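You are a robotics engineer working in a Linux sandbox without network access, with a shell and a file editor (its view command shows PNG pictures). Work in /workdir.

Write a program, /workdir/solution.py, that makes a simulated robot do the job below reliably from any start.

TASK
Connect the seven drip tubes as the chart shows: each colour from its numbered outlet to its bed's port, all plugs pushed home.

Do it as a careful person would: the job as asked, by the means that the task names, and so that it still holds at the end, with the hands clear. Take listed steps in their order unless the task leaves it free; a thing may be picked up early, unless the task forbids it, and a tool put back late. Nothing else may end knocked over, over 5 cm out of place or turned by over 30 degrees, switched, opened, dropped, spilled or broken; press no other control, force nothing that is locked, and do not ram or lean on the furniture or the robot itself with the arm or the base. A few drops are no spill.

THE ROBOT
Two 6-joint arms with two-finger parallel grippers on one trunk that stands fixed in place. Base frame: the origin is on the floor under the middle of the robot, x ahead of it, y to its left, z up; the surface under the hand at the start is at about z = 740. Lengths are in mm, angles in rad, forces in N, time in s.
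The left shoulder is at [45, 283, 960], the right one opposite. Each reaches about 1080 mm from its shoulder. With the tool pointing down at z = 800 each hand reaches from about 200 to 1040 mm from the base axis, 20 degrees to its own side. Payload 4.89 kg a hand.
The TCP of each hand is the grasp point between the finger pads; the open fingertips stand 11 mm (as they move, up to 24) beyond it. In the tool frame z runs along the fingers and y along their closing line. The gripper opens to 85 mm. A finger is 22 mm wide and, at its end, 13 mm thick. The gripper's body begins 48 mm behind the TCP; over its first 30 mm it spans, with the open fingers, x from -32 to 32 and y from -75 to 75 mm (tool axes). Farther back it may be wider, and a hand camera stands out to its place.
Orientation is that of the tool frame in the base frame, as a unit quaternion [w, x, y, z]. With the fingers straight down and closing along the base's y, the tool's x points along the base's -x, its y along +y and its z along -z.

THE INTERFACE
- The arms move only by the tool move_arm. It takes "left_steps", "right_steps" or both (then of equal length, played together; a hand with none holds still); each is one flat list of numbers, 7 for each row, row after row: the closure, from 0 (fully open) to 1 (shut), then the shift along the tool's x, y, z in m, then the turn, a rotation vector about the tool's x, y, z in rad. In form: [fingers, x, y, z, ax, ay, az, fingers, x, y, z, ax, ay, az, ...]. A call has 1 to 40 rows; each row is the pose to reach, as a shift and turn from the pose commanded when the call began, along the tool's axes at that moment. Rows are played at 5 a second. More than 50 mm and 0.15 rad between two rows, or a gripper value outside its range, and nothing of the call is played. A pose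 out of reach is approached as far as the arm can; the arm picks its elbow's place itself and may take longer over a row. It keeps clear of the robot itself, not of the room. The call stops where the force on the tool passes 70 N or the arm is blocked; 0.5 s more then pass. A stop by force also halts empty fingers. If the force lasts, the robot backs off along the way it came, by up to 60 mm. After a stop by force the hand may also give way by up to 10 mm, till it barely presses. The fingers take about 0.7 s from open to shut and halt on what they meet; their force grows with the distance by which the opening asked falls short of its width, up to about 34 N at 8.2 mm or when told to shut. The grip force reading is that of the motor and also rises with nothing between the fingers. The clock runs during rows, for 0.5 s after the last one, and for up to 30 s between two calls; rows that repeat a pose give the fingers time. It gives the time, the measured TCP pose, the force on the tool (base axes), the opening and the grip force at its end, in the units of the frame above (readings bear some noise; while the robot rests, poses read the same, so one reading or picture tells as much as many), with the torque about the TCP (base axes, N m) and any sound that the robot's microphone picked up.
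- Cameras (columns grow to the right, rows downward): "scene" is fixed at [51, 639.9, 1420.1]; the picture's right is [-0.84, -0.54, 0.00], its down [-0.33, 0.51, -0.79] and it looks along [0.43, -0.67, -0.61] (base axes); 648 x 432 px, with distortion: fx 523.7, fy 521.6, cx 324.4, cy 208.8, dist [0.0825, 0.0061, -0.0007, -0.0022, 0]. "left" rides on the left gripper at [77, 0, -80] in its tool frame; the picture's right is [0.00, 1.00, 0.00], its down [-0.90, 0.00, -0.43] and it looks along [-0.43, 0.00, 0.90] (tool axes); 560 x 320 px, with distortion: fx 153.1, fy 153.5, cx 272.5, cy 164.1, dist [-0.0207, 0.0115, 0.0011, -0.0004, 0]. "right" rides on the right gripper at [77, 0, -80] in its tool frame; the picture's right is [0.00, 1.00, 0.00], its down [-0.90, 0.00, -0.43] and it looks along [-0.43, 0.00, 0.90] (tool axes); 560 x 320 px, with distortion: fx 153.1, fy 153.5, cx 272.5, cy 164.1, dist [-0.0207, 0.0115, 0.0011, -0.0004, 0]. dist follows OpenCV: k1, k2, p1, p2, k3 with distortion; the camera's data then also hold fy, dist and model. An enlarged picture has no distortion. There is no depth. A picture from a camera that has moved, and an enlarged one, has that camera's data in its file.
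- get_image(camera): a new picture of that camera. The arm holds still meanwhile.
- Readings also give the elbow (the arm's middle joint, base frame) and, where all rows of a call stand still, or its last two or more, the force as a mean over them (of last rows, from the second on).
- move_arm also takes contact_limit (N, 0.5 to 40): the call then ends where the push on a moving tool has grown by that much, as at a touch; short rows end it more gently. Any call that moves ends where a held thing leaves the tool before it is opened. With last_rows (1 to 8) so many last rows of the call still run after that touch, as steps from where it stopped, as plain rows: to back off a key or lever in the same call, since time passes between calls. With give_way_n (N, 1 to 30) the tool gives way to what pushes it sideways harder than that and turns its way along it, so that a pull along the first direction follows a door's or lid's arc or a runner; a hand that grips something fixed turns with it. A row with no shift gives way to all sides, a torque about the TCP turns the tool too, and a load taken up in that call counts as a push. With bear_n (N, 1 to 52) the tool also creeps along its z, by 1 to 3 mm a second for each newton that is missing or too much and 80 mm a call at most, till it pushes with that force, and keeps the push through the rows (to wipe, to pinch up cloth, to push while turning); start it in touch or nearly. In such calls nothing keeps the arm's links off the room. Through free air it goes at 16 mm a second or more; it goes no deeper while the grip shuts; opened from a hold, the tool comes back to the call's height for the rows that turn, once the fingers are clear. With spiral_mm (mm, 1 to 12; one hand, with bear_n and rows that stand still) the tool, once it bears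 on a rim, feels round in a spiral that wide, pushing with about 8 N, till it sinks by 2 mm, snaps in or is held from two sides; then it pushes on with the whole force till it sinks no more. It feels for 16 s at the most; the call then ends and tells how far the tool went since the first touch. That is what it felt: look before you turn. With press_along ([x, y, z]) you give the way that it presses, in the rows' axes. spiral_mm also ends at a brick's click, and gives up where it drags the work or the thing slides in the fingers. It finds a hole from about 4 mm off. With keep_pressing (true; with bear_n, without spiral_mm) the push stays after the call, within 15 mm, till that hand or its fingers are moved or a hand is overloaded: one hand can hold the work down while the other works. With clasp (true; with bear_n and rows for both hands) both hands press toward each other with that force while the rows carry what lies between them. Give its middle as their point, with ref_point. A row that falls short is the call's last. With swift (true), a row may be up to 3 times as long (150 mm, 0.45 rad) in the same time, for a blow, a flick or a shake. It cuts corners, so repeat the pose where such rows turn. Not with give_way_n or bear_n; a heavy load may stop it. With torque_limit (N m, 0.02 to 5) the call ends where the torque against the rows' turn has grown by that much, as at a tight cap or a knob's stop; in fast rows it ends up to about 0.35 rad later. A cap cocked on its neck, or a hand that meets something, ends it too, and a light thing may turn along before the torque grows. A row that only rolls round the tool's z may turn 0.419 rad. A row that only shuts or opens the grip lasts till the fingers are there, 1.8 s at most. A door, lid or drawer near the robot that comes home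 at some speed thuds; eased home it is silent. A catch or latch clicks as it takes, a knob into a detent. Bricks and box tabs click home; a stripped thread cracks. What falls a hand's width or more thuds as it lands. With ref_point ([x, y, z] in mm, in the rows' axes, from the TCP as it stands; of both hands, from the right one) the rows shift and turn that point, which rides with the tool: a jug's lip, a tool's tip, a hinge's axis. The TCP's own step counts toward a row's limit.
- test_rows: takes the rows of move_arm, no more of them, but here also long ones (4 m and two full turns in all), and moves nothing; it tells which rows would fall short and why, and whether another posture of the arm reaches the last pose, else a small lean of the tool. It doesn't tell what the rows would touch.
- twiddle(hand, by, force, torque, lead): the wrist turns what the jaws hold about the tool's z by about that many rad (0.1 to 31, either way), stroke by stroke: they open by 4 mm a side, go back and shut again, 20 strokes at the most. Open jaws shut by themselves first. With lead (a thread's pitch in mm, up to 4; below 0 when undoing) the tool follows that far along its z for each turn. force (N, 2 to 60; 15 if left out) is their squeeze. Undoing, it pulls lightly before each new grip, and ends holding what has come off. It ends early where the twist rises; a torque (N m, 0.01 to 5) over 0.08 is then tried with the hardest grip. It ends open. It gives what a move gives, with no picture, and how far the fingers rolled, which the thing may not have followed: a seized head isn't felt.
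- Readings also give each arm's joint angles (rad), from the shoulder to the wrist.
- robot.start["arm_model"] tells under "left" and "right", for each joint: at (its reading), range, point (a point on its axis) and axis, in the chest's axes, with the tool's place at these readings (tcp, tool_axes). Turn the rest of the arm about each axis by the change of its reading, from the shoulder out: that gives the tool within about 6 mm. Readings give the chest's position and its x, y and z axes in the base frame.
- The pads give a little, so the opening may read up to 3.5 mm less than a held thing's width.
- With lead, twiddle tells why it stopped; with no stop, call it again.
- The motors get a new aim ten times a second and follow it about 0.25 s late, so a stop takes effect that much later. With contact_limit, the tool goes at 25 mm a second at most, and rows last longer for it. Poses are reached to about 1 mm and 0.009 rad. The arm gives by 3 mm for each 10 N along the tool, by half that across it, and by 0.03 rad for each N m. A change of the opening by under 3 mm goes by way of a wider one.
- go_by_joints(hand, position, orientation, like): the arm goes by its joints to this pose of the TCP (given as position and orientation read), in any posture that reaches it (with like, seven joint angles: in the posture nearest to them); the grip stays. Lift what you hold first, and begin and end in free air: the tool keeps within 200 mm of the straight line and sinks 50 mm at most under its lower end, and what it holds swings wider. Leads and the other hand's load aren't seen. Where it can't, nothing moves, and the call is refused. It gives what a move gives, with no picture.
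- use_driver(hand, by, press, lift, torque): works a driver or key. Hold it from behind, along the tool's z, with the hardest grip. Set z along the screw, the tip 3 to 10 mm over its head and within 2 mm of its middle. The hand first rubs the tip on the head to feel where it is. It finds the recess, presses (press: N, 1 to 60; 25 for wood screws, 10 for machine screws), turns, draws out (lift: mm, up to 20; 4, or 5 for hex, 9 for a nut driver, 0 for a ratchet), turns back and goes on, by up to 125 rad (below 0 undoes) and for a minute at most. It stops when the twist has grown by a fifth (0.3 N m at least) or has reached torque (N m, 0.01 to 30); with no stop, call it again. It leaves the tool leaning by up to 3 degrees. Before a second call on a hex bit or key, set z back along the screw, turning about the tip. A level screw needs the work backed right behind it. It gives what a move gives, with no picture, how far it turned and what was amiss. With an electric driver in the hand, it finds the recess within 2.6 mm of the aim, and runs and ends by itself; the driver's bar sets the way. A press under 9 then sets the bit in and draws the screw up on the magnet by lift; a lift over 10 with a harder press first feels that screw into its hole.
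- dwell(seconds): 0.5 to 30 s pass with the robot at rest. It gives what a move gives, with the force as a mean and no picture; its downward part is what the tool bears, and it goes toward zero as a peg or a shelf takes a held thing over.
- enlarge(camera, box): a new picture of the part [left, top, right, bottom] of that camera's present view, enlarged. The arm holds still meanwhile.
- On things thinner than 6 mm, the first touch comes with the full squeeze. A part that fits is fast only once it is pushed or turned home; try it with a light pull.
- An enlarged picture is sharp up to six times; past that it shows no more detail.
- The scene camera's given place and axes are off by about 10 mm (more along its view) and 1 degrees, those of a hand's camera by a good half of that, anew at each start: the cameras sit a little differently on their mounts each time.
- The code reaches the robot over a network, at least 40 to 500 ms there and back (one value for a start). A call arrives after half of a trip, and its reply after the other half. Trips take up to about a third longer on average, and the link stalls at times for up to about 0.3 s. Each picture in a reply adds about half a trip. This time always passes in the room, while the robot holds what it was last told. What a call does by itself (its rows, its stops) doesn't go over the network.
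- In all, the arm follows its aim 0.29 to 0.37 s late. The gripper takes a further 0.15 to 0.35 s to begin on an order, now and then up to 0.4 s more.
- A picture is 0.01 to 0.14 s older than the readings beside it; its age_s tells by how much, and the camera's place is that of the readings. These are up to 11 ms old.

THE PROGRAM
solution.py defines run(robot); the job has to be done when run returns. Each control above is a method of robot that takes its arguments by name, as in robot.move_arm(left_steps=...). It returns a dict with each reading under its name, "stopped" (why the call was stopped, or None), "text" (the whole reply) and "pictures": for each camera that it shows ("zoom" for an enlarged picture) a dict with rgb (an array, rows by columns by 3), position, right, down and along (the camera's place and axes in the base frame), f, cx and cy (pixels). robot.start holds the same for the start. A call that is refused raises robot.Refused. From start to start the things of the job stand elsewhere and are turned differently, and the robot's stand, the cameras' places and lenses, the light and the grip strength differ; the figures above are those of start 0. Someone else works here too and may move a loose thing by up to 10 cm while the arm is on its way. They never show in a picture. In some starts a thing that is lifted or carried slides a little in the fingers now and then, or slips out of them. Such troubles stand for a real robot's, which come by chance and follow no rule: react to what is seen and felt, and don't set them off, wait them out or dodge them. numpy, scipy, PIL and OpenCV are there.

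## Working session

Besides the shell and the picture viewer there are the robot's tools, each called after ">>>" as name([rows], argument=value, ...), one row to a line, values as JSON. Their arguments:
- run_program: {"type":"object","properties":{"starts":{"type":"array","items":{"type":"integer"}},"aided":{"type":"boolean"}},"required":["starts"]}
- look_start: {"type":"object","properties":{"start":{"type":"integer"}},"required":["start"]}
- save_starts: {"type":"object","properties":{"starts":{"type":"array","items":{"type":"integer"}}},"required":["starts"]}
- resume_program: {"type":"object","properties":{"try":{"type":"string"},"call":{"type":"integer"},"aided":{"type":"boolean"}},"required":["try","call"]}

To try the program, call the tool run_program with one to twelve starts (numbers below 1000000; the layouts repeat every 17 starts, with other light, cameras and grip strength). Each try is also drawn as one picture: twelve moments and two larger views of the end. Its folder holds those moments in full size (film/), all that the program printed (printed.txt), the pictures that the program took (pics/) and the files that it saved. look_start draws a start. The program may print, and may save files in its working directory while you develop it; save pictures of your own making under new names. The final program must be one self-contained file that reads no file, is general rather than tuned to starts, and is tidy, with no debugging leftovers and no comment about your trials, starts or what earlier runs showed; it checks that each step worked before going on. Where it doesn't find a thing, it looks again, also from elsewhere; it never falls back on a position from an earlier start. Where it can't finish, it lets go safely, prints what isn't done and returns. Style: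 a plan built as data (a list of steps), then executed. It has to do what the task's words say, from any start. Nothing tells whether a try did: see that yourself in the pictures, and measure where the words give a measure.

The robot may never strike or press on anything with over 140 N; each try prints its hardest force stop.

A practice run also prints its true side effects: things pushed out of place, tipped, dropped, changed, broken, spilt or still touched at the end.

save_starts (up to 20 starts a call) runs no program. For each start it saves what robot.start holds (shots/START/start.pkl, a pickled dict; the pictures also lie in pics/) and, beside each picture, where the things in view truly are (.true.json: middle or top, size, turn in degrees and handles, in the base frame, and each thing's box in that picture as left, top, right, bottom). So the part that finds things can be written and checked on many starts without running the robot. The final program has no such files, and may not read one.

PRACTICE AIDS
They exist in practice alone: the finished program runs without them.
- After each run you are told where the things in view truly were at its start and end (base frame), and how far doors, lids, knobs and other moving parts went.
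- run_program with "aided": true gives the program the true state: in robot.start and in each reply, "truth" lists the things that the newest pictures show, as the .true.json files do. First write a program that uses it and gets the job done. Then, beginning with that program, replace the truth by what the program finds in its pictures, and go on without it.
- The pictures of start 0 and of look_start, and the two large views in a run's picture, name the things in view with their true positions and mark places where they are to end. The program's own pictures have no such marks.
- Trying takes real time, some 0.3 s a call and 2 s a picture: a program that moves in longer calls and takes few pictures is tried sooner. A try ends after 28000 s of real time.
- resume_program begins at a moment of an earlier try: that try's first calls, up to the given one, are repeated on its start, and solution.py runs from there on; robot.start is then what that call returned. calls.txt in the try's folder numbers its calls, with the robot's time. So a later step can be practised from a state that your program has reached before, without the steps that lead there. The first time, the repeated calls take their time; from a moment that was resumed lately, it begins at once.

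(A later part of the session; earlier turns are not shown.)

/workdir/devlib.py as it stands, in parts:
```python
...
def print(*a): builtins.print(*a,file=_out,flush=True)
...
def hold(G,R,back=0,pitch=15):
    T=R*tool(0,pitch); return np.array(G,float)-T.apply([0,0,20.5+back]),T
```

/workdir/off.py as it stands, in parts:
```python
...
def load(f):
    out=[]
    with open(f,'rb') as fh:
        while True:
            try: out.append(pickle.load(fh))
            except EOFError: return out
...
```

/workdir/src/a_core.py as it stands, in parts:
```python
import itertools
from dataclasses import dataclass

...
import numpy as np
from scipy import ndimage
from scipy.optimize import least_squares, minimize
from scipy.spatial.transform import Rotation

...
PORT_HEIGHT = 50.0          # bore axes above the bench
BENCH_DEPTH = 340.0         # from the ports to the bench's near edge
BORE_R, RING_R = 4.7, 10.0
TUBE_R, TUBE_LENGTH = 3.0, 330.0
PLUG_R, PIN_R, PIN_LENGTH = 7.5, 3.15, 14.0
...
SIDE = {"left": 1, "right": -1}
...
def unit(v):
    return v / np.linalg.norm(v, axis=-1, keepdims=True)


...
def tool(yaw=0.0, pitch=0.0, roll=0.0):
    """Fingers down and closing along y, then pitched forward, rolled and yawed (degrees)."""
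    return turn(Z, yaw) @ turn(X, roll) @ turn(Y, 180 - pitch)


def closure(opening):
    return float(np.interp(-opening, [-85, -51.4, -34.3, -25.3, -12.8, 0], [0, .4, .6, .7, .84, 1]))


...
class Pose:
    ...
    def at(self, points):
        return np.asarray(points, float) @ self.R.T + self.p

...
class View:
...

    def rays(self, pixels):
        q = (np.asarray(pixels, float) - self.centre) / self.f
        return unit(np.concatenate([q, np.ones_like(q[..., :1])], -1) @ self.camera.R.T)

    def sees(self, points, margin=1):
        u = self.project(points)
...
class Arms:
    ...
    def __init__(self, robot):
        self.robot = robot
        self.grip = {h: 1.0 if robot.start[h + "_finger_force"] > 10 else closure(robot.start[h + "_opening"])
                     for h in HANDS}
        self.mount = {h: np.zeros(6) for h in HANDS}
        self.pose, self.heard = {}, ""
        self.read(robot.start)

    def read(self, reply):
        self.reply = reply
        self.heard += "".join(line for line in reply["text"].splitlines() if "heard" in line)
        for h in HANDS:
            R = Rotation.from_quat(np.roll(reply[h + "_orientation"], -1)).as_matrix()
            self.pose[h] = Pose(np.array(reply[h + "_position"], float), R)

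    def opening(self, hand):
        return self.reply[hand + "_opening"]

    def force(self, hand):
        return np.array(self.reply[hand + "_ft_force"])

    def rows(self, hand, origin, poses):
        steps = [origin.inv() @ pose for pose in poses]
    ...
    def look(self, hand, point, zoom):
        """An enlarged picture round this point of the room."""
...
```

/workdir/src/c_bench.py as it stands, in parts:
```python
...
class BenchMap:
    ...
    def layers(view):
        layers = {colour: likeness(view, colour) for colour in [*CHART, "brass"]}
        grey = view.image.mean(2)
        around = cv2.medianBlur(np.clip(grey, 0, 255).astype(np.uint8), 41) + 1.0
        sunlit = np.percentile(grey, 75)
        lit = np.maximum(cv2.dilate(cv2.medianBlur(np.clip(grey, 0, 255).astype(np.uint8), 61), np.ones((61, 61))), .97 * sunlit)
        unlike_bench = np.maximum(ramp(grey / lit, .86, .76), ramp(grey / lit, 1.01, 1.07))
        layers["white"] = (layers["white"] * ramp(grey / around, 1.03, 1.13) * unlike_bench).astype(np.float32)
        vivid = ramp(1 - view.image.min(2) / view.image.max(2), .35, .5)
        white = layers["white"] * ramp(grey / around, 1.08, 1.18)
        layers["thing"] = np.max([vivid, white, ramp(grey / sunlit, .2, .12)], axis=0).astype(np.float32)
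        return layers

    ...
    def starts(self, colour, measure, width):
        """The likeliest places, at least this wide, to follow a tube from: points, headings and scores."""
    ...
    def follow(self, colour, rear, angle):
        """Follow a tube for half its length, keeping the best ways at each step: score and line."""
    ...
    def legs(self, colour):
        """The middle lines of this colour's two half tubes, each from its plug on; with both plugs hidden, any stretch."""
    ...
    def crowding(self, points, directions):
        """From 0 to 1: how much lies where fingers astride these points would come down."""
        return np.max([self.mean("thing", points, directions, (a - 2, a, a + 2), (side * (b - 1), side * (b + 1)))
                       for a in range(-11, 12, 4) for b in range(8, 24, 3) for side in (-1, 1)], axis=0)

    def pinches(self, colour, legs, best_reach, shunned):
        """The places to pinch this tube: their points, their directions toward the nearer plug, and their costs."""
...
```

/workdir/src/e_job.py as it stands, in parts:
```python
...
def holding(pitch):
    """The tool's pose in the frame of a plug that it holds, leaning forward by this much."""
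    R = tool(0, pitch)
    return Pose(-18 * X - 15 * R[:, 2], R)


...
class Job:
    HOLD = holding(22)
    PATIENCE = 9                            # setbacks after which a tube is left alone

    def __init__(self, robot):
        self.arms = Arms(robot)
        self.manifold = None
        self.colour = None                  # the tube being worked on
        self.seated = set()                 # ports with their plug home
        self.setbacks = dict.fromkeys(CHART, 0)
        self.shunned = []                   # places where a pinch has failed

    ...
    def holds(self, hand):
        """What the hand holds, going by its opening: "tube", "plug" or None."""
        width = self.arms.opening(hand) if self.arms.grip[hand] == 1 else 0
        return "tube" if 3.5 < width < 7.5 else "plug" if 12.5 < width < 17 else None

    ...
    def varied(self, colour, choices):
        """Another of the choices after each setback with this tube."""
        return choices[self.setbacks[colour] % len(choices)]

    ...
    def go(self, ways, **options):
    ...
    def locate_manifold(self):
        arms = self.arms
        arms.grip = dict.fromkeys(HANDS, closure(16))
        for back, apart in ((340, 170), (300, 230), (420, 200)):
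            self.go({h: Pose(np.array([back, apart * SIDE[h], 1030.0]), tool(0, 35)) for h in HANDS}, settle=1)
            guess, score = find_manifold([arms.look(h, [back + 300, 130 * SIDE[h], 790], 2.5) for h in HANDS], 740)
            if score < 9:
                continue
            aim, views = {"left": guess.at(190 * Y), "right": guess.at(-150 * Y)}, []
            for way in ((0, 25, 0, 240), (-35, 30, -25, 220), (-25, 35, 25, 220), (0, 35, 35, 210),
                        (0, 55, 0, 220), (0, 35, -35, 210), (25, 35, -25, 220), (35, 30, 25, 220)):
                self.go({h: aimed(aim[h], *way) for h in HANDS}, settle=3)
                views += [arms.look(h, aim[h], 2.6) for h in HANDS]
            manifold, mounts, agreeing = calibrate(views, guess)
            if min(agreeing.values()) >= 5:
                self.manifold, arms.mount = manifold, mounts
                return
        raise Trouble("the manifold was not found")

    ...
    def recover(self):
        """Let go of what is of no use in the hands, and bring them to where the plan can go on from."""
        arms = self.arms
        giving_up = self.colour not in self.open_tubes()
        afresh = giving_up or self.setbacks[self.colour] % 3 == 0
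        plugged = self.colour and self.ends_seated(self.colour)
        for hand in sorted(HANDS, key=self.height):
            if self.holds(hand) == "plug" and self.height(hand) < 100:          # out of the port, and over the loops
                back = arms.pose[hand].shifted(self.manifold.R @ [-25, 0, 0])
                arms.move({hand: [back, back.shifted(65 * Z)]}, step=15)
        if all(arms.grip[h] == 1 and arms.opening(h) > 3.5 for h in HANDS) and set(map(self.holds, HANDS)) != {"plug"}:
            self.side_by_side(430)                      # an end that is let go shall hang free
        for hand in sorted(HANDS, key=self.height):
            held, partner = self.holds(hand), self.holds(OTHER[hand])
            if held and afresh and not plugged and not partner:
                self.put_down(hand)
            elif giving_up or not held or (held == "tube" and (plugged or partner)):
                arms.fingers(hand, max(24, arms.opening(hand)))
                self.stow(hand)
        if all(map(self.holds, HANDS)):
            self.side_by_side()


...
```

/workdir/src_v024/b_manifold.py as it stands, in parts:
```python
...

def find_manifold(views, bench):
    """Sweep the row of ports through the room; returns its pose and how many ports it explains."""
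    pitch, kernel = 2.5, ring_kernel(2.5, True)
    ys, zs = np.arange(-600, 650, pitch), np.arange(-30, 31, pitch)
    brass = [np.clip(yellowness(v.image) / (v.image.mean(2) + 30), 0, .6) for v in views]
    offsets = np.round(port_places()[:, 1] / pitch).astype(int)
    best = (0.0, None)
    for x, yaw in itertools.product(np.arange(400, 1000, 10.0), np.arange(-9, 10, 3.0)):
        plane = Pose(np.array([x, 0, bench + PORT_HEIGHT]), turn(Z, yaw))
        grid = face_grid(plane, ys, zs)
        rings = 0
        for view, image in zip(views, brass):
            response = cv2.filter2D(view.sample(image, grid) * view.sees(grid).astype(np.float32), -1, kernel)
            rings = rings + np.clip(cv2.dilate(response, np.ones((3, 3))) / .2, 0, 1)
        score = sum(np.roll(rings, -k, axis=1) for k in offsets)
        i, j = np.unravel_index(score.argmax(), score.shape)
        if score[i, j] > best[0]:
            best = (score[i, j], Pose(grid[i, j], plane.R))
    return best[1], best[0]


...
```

```bash
cd /workdir; for s in 21 4 24 20; do echo "## $s"; grep -E "  pinch|reach True|TROUBLE|search" runs/026_start$s/out.txt | cut -c1-160;  grep -A4 "recentre" runs/026_start$s/out.txt | grep -v "^--"| cut -c1-130; done
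```

```text
## 21
  pinch yellow [-260.3  263.8] [ 0.9 -0.4] views to 22
  reach True ('l', array([-275.3,  263.8,  -31. ]), array([-23.,  -0.,   0.]))
  search 24 [-244.1   72.8  155.1] [ 38.  17. -91.] 0.67 next []
  search 27 [-189.2   81.3  171.7] [ 47. -13. -87.] 0.69 next []
  pinch purple [-247.4 -233.3] [0.9 0.4] views to 41
  reach True ('r', array([-259.4, -232. ,  -29.4]), array([ 23., -10.,   0.]))
  search 43 [-240.6   82.2  140.1] [ 43. -12. -89.] 0.62 next []
  search 46 [-191.1   75.1  182.5] [ 48.   9. -87.] 0.67 next []
  recentre [ 3.5 -2. ] [ 89.1 -45.4]
  #36 t=44.0 l [-256.8  262.    34. ] err [-0.   0.2 -0. ] 0.4 F [-0.1, -0.2, -0.6] op 16.4  
  #37 t=46.7 l [-256.2  261.8  -14.9] err [ 0.6 -0.  -0.9] 0.3 F [-0.4, 0.2, -0.7] op 16.4  
  #38 t=49.0 l [-256.3  261.2  -25. ] err [ 0.5 -0.6  5. ] 0.4 F [0.6, -0.7, -0.1] op 16.4 stopped in row 8 (left hand): the force
  #39 t=50.6 l [-256.3  261.2  -24.9] err [0.  0.  0.1] 0.0 F [-0.4, -1.5, -0.6] op 5.2  
  recentre [7.6 2.7] [92.1 39.1]
  #101 t=177.5 r [-227.5 -224.6   36.7] err [-1.   0.3  2. ] 0.2 F [0.8, -0.5, -0.2] op 16.3  
  #102 t=180.2 r [-233.  -228.3  -13. ] err [ 1.1 -0.2 -0.4] 0.2 F [-0.2, 0.5, 0.6] op 16.3  
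  #103 t=182.6 r [-236.3 -228.8  -24. ] err [0.4 0.4 4.4] 0.3 F [3.2, 0.4, 5.1] op 17.2 stopped in row 8 (right hand): the force o
  #104 t=184.8 r [-235.5 -228.9  -23.4] err [ 0.8 -0.1  0.6] 0.3 F [0.1, 0.1, -0.4] op 5.5  
## 4
  pinch yellow [-237.9  320. ] [ 1.  -0.3] views to 22
  reach True ('l', array([-252.9,  320. ,  -31. ]), array([-16.9,  -0. ,   0. ]))
  search 24 [-237.    73.9  156.6] [ 37.  22. -90.] 0.61 next []
  search 27 [-197.    83.1  170.8] [ 44. -12. -89.] 0.67 next []
  pinch purple [-250.3 -235.8] [0.9 0.4] views to 41
  reach True ('r', array([-262.2, -234.6,  -29.4]), array([ 22.1, -10. ,   0. ]))
  search 43 [-235.7   83.9  142.6] [ 44. -11. -89.] 0.59 next []
  search 46 [-186.9   79.7  181.9] [ 46.  16. -87.] 0.58 next []
  recentre [-4.   0.7] [ 93.4 -35.8]
  #36 t=48.9 l [-241.8  320.6   33.8] err [ 0.1 -0.1 -0.2] 0.1 F [0.5, -0.8, -0.4] op 17.1  
  #37 t=51.7 l [-242.9  320.7  -15.6] err [-1.   0.  -1.6] 0.1 F [0.2, 0.2, 1.0] op 17.1  
  #38 t=54.0 l [-240.1  320.7  -25.1] err [1.8 0.  4.9] 0.1 F [0.8, -0.3, 1.2] op 17.1 stopped in row 8 (left hand): the force on 
  #39 t=55.7 l [-241.5  320.6  -25.3] err [-1.4 -0.1 -0.2] 0.5 F [-0.2, 0.8, -1.0] op 4.7  
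  recentre [3.7 1.5] [89.9 43.8]
  #101 t=191.7 r [-234.9 -228.2   35.4] err [-1.5 -0.3  0.7] 0.3 F [-0.3, 0.3, 0.8] op 15.9  
  #102 t=194.5 r [-240.7 -230.4  -13.5] err [ 0.2  1.2 -0.9] 0.3 F [1.2, -0.1, -1.0] op 15.9  
  #103 t=196.8 r [-242.9 -232.1  -23.7] err [0.5 0.7 4.6] 0.2 F [0.4, 0.0, 0.8] op 16.2 stopped in row 7 (right hand): the force o
  #104 t=198.6 r [-242.9 -232.   -23.7] err [0.  0.1 0. ] 0.0 F [-0.5, 0.2, -0.2] op 5.2  
## 24
  pinch purple [-224.6 -264.2] [1.  0.3] views to 22
  reach True ('r', array([-230.5, -261.4,  -28. ]), array([ 17., -30.,   0.]))
  search 24 [-169.7   17.1  151.1] [ 50. -16. -85.] 0.62 next []
  search 27 [-190.9   27.2  183.1] [ 44.  11. -89.] 0.65 next []
  pinch yellow [-293.8  258.7] [0.9 0.3] views to 41
  reach True ('l', array([-302.7,  261. ,  -28.4]), array([ 20., -20.,  -0.]))
  search 43 [-180.8   44.5  171.2] [ 38.  18. -91.] 0.7 next []
  search 46 [-187.1   31.8  168.9] [ 43. -15. -89.] 0.66 next []
  recentre [-3.4 -2.6] [93.4 35.8]
  #36 t=40.9 r [-191.2 -250.4   28.9] err [-2.4  1.3  0.6] 0.5 F [-0.5, -0.7, 0.5] op 16.7  
  #37 t=43.6 r [-210.  -258.4  -14. ] err [ 1.2  1.9 -0.7] 0.4 F [-0.1, 0.4, -0.2] op 16.4  
  #38 t=45.9 r [-215.6 -262.3  -23.2] err [3.  0.9 4. ] 0.4 F [-1.0, 0.4, 0.9] op 16.4 stopped in row 8 (right hand): the force on
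  #39 t=47.4 r [-215.6 -262.3  -23.2] err [0. 0. 0.] 0.0 F [0.9, 0.6, 0.3] op 5.3  
  recentre [ 0.2 -0.5] [94.  34.2]
  #100 t=173.6 l [-266.1  267.2   33.3] err [ 0.5 -0.9  0.6] 0.3 F [0.5, 0.4, 0.2] op 16.3  
  #101 t=176.4 l [-281.7  261.5  -12.4] err [ 0.4 -0.9 -0. ] 0.2 F [0.5, -0.1, -0.1] op 16.3  
  #102 t=178.7 l [-285.5  260.9  -23. ] err [1.7 0.3 4.4] 0.1 F [-0.1, 0.1, 1.0] op 16.3 stopped in row 9 (left hand): the force o
  #103 t=180.5 l [-285.5  261.   -22.8] err [0.  0.1 0.2] 0.0 F [0.6, 0.4, 0.1] op 5.3  
## 20
  pinch purple [-239.2 -249.5] [1.  0.1] views to 22
  reach True ('r', array([-244.8, -248.4,  -28. ]), array([  6.9, -30. ,   0. ]))
  search 24 [-158.1    5.5  172.9] [ 41. -18. -89.] 0.63 next [0.19]
  search 27 [-187.3   29.   174.5] [ 42.  18. -89.] 0.65 next [0.25]
  pinch yellow [-230.5  266.4] [ 1.  -0.2] views to 41
  reach True ('l', array([-239.1,  264.9,  -28.4]), array([-13.1, -20. ,   0. ]))
  search 43 [-161.8   48.   173.9] [ 41.  14. -90.] 0.7 next []
  search 46 [-190.    26.1  180.1] [ 46. -19. -87.] 0.67 next []
  recentre [-7.9 -1.5] [99.3 12.2]
  #36 t=43.5 r [-202.7 -245.7   29.1] err [2.7 0.1 0.9] 0.2 F [0.5, 0.7, 0.1] op 16.4  
  #37 t=46.4 r [-230.7 -248.5  -13.7] err [-1.5  0.3 -0.3] 0.4 F [0.4, -0.2, 0.6] op 16.4  
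  #38 t=48.6 r [-235.2 -249.6  -23.1] err [1.9 0.1 4.1] 0.2 F [0.7, -0.6, -0.4] op 16.4 stopped in row 8 (right hand): the force o
  #39 t=50.3 r [-235.2 -249.5  -23.1] err [0.  0.1 0. ] 0.0 F [-0.7, 0.2, -0.7] op 4.6  
  recentre [-7.7  2.3] [ 97.4 -22.5]
  #100 t=179.5 l [-209.4  262.3   32.6] err [ 0.7  0.  -0.1] 0.3 F [0.0, 0.0, -0.6] op 17.1  
  #101 t=182.2 l [-224.5  267.7  -11.7] err [1.6 1.8 0.7] 0.5 F [0.2, 0.7, 0.1] op 17.1  
  #102 t=184.5 l [-229.7  266.9  -22.9] err [ 1.7 -0.2  4.6] 0.4 F [-0.4, -0.6, -0.1] op 17.1 stopped in row 8 (left hand): the fo
  #103 t=186.3 l [-229.7  266.9  -22.8] err [0.  0.  0.1] 0.0 F [0.7, -0.2, 0.2] op 5.0  
```

```bash
cd /workdir && ls shots | head -40; ls shots/1 shots/1/pics 2>/dev/null; ls v | head -30
```

```text
0
1
10
11
12
13
14
15
16
2
3
4
5
6
7
8
9
shots/1:
pics
start.pkl

shots/1/pics:
000_left.json
000_left.png
000_left.true.json
000_right.json
000_right.png
000_right.true.json
000_scene.json
000_scene.png
000_scene.true.json
a.png
b.png
s0.png
scenes0.png
scenes1.png
scenes2.png
```

```bash
cd /workdir && python - <<'EOF'
import json,cv2,numpy as np
print([t if isinstance(t,str) else t.get('name') for t in (lambda d: d if isinstance(d,list) else d.get('things',d))(json.load(open('shots/1/pics/000_scene.true.json')))])
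ims=[]
for s in range(17):
    im=cv2.imread(f'shots/{s}/pics/000_scene.png')
    c=cv2.resize(im[0:300,0:360],(420,350),interpolation=cv2.INTER_CUBIC)
    cv2.putText(c,str(s),(5,340),0,1,(0,255,255),2);ims.append(c)
ims+= [ims[0]*0]*3
cv2.imwrite('v/charts.png',np.vstack([np.hstack(ims[i:i+5]) for i in range(0,20,5)]))
EOF
```

```text
['red drip tube', 'red plug', 'red plug', 'blue drip tube', 'blue plug', 'blue plug', 'yellow drip tube', 'yellow plug', 'yellow plug', 'green drip tube', 'green plug', 'green plug', 'orange drip tube', 'orange plug', 'orange plug', 'purple drip tube']
```

View /workdir/v/charts.png

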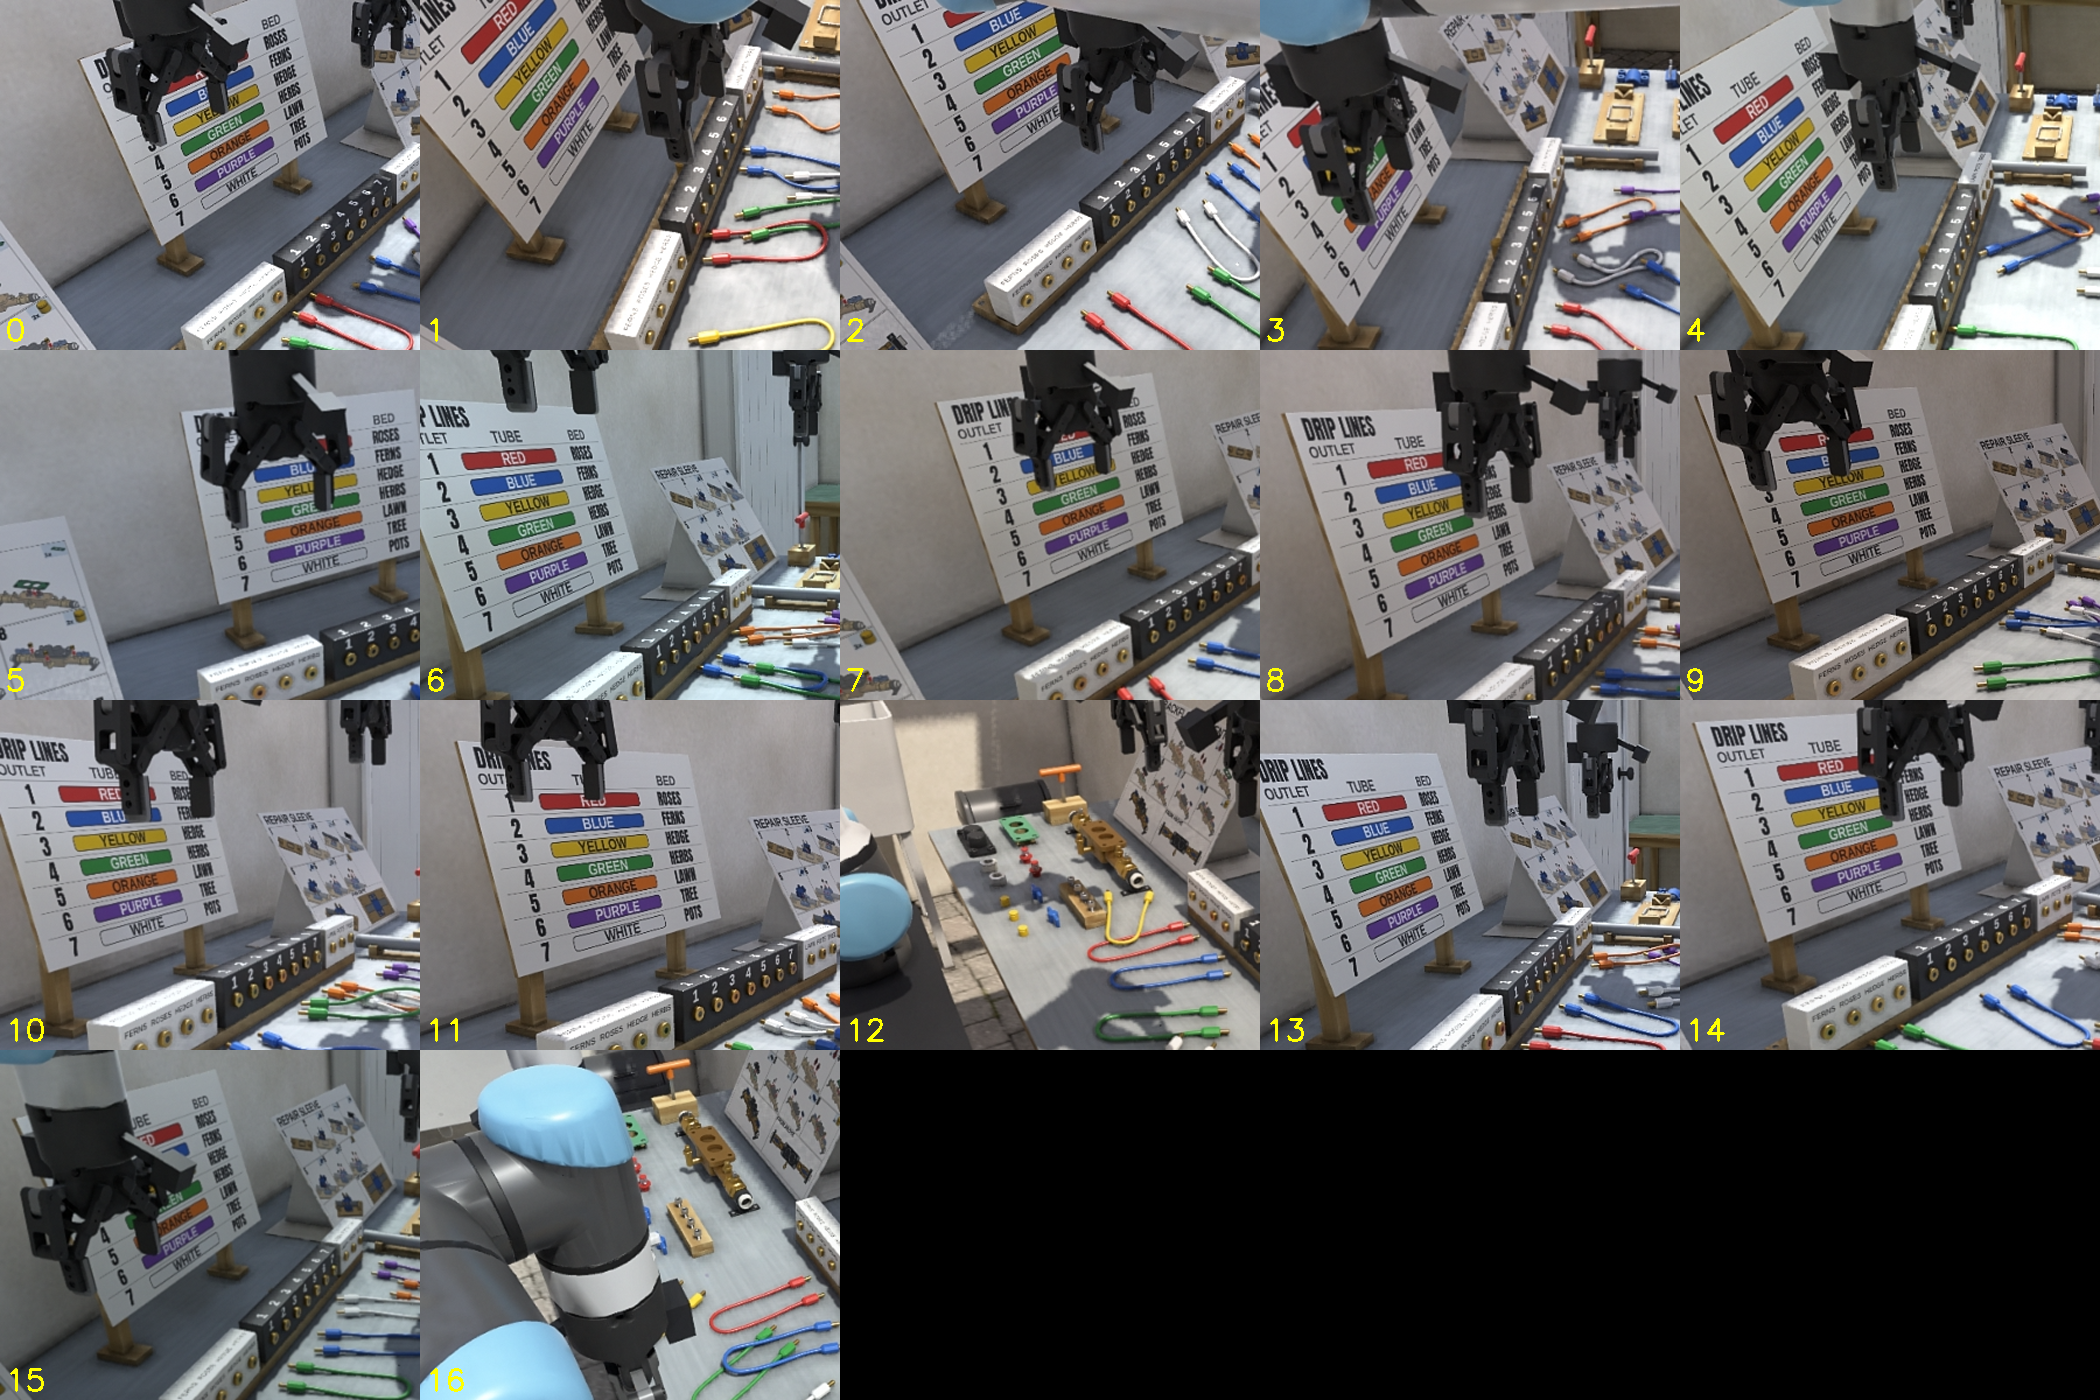

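```bash
cd /workdir && awk 'length>120{print FILENAME":"FNR": "$0}' src/[a-e]_*.py; cat src/[a-e]_*.py > /tmp/clean.py; python - <<'EOF'
import ast,collections,re
src=open('/tmp/clean.py').read();t=ast.parse(src)
names=set()
for n in ast.walk(t):
    if isinstance(n,(ast.FunctionDef,ast.ClassDef)): names.add(n.name)
    if isinstance(n,ast.Name) and isinstance(n.ctx,ast.Store): names.add(n.id)
    if isinstance(n,ast.alias): names.add(n.asname or n.name)
    if isinstance(n,ast.Attribute) and isinstance(n.ctx,ast.Store): names.add(n.attr)
print([n for n in names if len(re.findall(r'\b'+n+r'\b',src))<2])
EOF
```

```text
src/c_bench.py:76:         lit = np.maximum(cv2.dilate(cv2.medianBlur(np.clip(grey, 0, 255).astype(np.uint8), 61), np.ones((61, 61))), .97 * sunlit)
src/c_bench.py:137:         """The middle lines of this colour's two half tubes, each from its plug on; with both plugs hidden, any stretch."""
src/c_bench.py:139:             traced = [(*self.follow(colour, rear, angle), start) for rear, angle, start in self.starts(colour, measure, width)]
src/c_bench.py:183:         k = np.argmax(seen + .3 * centred - .3 * self.crowding(points, directions) - (aside / 40) ** 2 - (along / 50) ** 2)
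src/d_plug.py:36:         middle = shoulders[:, None] + x[..., None] * axes[:, None] + forward[..., None] * np.cross(sight, aside)[:, None]
src/d_plug.py:74:             body, pin, broad = (cv2.GaussianBlur(layers[..., k], (0, 0), mm * scale) for k, mm in ((3, 3), (4, 1.5), (4, 8)))
src/e_job.py:128:         views = [self.arms.look(h, self.manifold.at([x, over[h], -PORT_HEIGHT]), 3.3) for h in HANDS for x in (-90, -320)]
src/e_job.py:149:             places = {colour: bench.pinches(colour, legs[colour], self.varied(colour, (100, 150, 60, 125)), self.shunned)
src/e_job.py:369:         tops = np.array([[[x, y, PLUG_R - .3] for x in xs for y in (-2, 0, 2)] for xs in ((-4, -3, -2), (-20, -14, -8))])
['rays', 'run', '__matmul__', 'minimize', 'ndimage', 'force']
```

```bash
cd /workdir && python - <<'EOF'
def sub(path, old, new):
    s=open(path).read(); assert s.count(old)==1,(path,old[:60],s.count(old)); open(path,'w').write(s.replace(old,new))
A='src/a_core.py';C='src/c_bench.py';D='src/d_plug.py';E='src/e_job.py'
sub(A,'''import itertools
''','''"""Connect the seven drip tubes to the manifold as the chart shows.

The hand cameras find the manifold, which also calibrates them, and map the tubes on the bench. For each tube, one
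hand pinches it and lets it dangle, and then each hand takes one of its plugs out of the air. Each hand's camera
measures how the other hand holds its plug, and the plugs are pushed into their ports till they snap home.
After a setback the plan is built anew from what is plugged in and what the hands hold.

Lengths are in mm. The manifold's frame has x into the ports, y to the left along them, and z up.
"""
import itertools
''')
sub(A,'''from scipy import ndimage
from scipy.optimize import least_squares, minimize
''','''from scipy.optimize import least_squares
''')
sub(A,'''    def rays(self, pixels):
        q = (np.asarray(pixels, float) - self.centre) / self.f
        return unit(np.concatenate([q, np.ones_like(q[..., :1])], -1) @ self.camera.R.T)

''','')
sub(A,'''    def force(self, hand):
        return np.array(self.reply[hand + "_ft_force"])

''','')
sub(A,'''        self.grip = {h: 1.0 if robot.start[h + "_finger_force"] > 10 else closure(robot.start[h + "_opening"])
                     for h in HANDS}
''','''        self.grip = {h: closure(robot.start[h + "_opening"]) for h in HANDS}
''')
sub(A,'''BORE_R, RING_R''','''BENCH_Z = 740.0             # about, in the base frame
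BORE_R, RING_R''')
sub('src/b_manifold.py','def find_manifold(views, bench):','def find_manifold(views):')
sub('src/b_manifold.py','bench + PORT_HEIGHT','BENCH_Z + PORT_HEIGHT')
sub(E,'''            self.go({h: Pose(np.array([back, apart * SIDE[h], 1030.0]), tool(0, 35)) for h in HANDS}, settle=1)
            guess, score = find_manifold([arms.look(h, [back + 300, 130 * SIDE[h], 790], 2.5) for h in HANDS], 740)
''','''            self.go({h: Pose(np.array([back, apart * SIDE[h], BENCH_Z + 290]), tool(0, 35)) for h in HANDS}, settle=1)
            views = [arms.look(h, [back + 300, 130 * SIDE[h], BENCH_Z + PORT_HEIGHT], 2.5) for h in HANDS]
            guess, score = find_manifold(views)
''')
sub(C,'''        around = cv2.medianBlur(np.clip(grey, 0, 255).astype(np.uint8), 41) + 1.0
        sunlit = np.percentile(grey, 75)
        lit = np.maximum(cv2.dilate(cv2.medianBlur(np.clip(grey, 0, 255).astype(np.uint8), 61), np.ones((61, 61))), .97 * sunlit)
''','''        levels = np.clip(grey, 0, 255).astype(np.uint8)
        around = cv2.medianBlur(levels, 41) + 1.0
        sunlit = np.percentile(grey, 75)
        lit = np.maximum(cv2.dilate(cv2.medianBlur(levels, 61), np.ones((61, 61))), .97 * sunlit)
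''')
sub(C,'''"""The middle lines of this colour's two half tubes, each from its plug on; with both plugs hidden, any stretch."""''',
'''"""The middle lines of this tube's two halves, each from its plug on; with both plugs hidden, any stretch."""''')
sub(C,'''            traced = [(*self.follow(colour, rear, angle), start) for rear, angle, start in self.starts(colour, measure, width)]
''','''            starts = self.starts(colour, measure, width)
            traced = [(*self.follow(colour, rear, angle), start) for rear, angle, start in starts]
''')
sub(C,'''        k = np.argmax(seen + .3 * centred - .3 * self.crowding(points, directions) - (aside / 40) ** 2 - (along / 50) ** 2)
''','''        away = (aside / 40) ** 2 + (along / 50) ** 2
        k = np.argmax(seen + .3 * centred - .3 * self.crowding(points, directions) - away)
''')
sub(D,'''        middle = shoulders[:, None] + x[..., None] * axes[:, None] + forward[..., None] * np.cross(sight, aside)[:, None]
''','''        middle = (shoulders[:, None] + x[..., None] * axes[:, None]
                  + forward[..., None] * np.cross(sight, aside)[:, None])
''')
sub(D,'''            body, pin, broad = (cv2.GaussianBlur(layers[..., k], (0, 0), mm * scale) for k, mm in ((3, 3), (4, 1.5), (4, 8)))
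''','''            body, pin, broad = (cv2.GaussianBlur(layers[..., k], (0, 0), mm * scale)
                                for k, mm in ((3, 3), (4, 1.5), (4, 8)))
''')
sub(E,'''        views = [self.arms.look(h, self.manifold.at([x, over[h], -PORT_HEIGHT]), 3.3) for h in HANDS for x in (-90, -320)]
''','''        views = [self.arms.look(h, self.manifold.at([x, over[h], -PORT_HEIGHT]), 3.3)
                 for h in HANDS for x in (-90, -320)]
''')
sub(E,'''            places = {colour: bench.pinches(colour, legs[colour], self.varied(colour, (100, 150, 60, 125)), self.shunned)
''','''            places = {colour: bench.pinches(colour, legs[colour], self.varied(colour, self.REACHES), self.shunned)
''')
sub(E,'''    HOLD = holding(22)
''','''    HOLD = holding(22)
    REACHES = (100, 150, 60, 125)           # how far from a plug to pinch a tube
''')
sub(E,'''        tops = np.array([[[x, y, PLUG_R - .3] for x in xs for y in (-2, 0, 2)] for xs in ((-4, -3, -2), (-20, -14, -8))])
''','''        tops = np.array([[[x, y, PLUG_R - .3] for x in xs for y in (-2, 0, 2)]
                         for xs in ((-4, -3, -2), (-20, -14, -8))])
''')
sub(E,'''        if all(arms.grip[h] == 1 and arms.opening(h) > 3.5 for h in HANDS) and set(map(self.holds, HANDS)) != {"plug"}:
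''','''        gripping = all(arms.grip[h] == 1 and arms.opening(h) > 3.5 for h in HANDS)
        if gripping and any(self.holds(h) != "plug" for h in HANDS):
''')
EOF
awk 'length>120{print FILENAME":"FNR": "$0}' src/[a-e]_*.py; grep -n "rays\|\.force(\|find_manifold" off.py t1[0-9].py src/*.py | head; sh mk.sh
```

```text
src/b_manifold.py:32:def find_manifold(views):
src/e_job.py:110:            guess, score = find_manifold(views)
```

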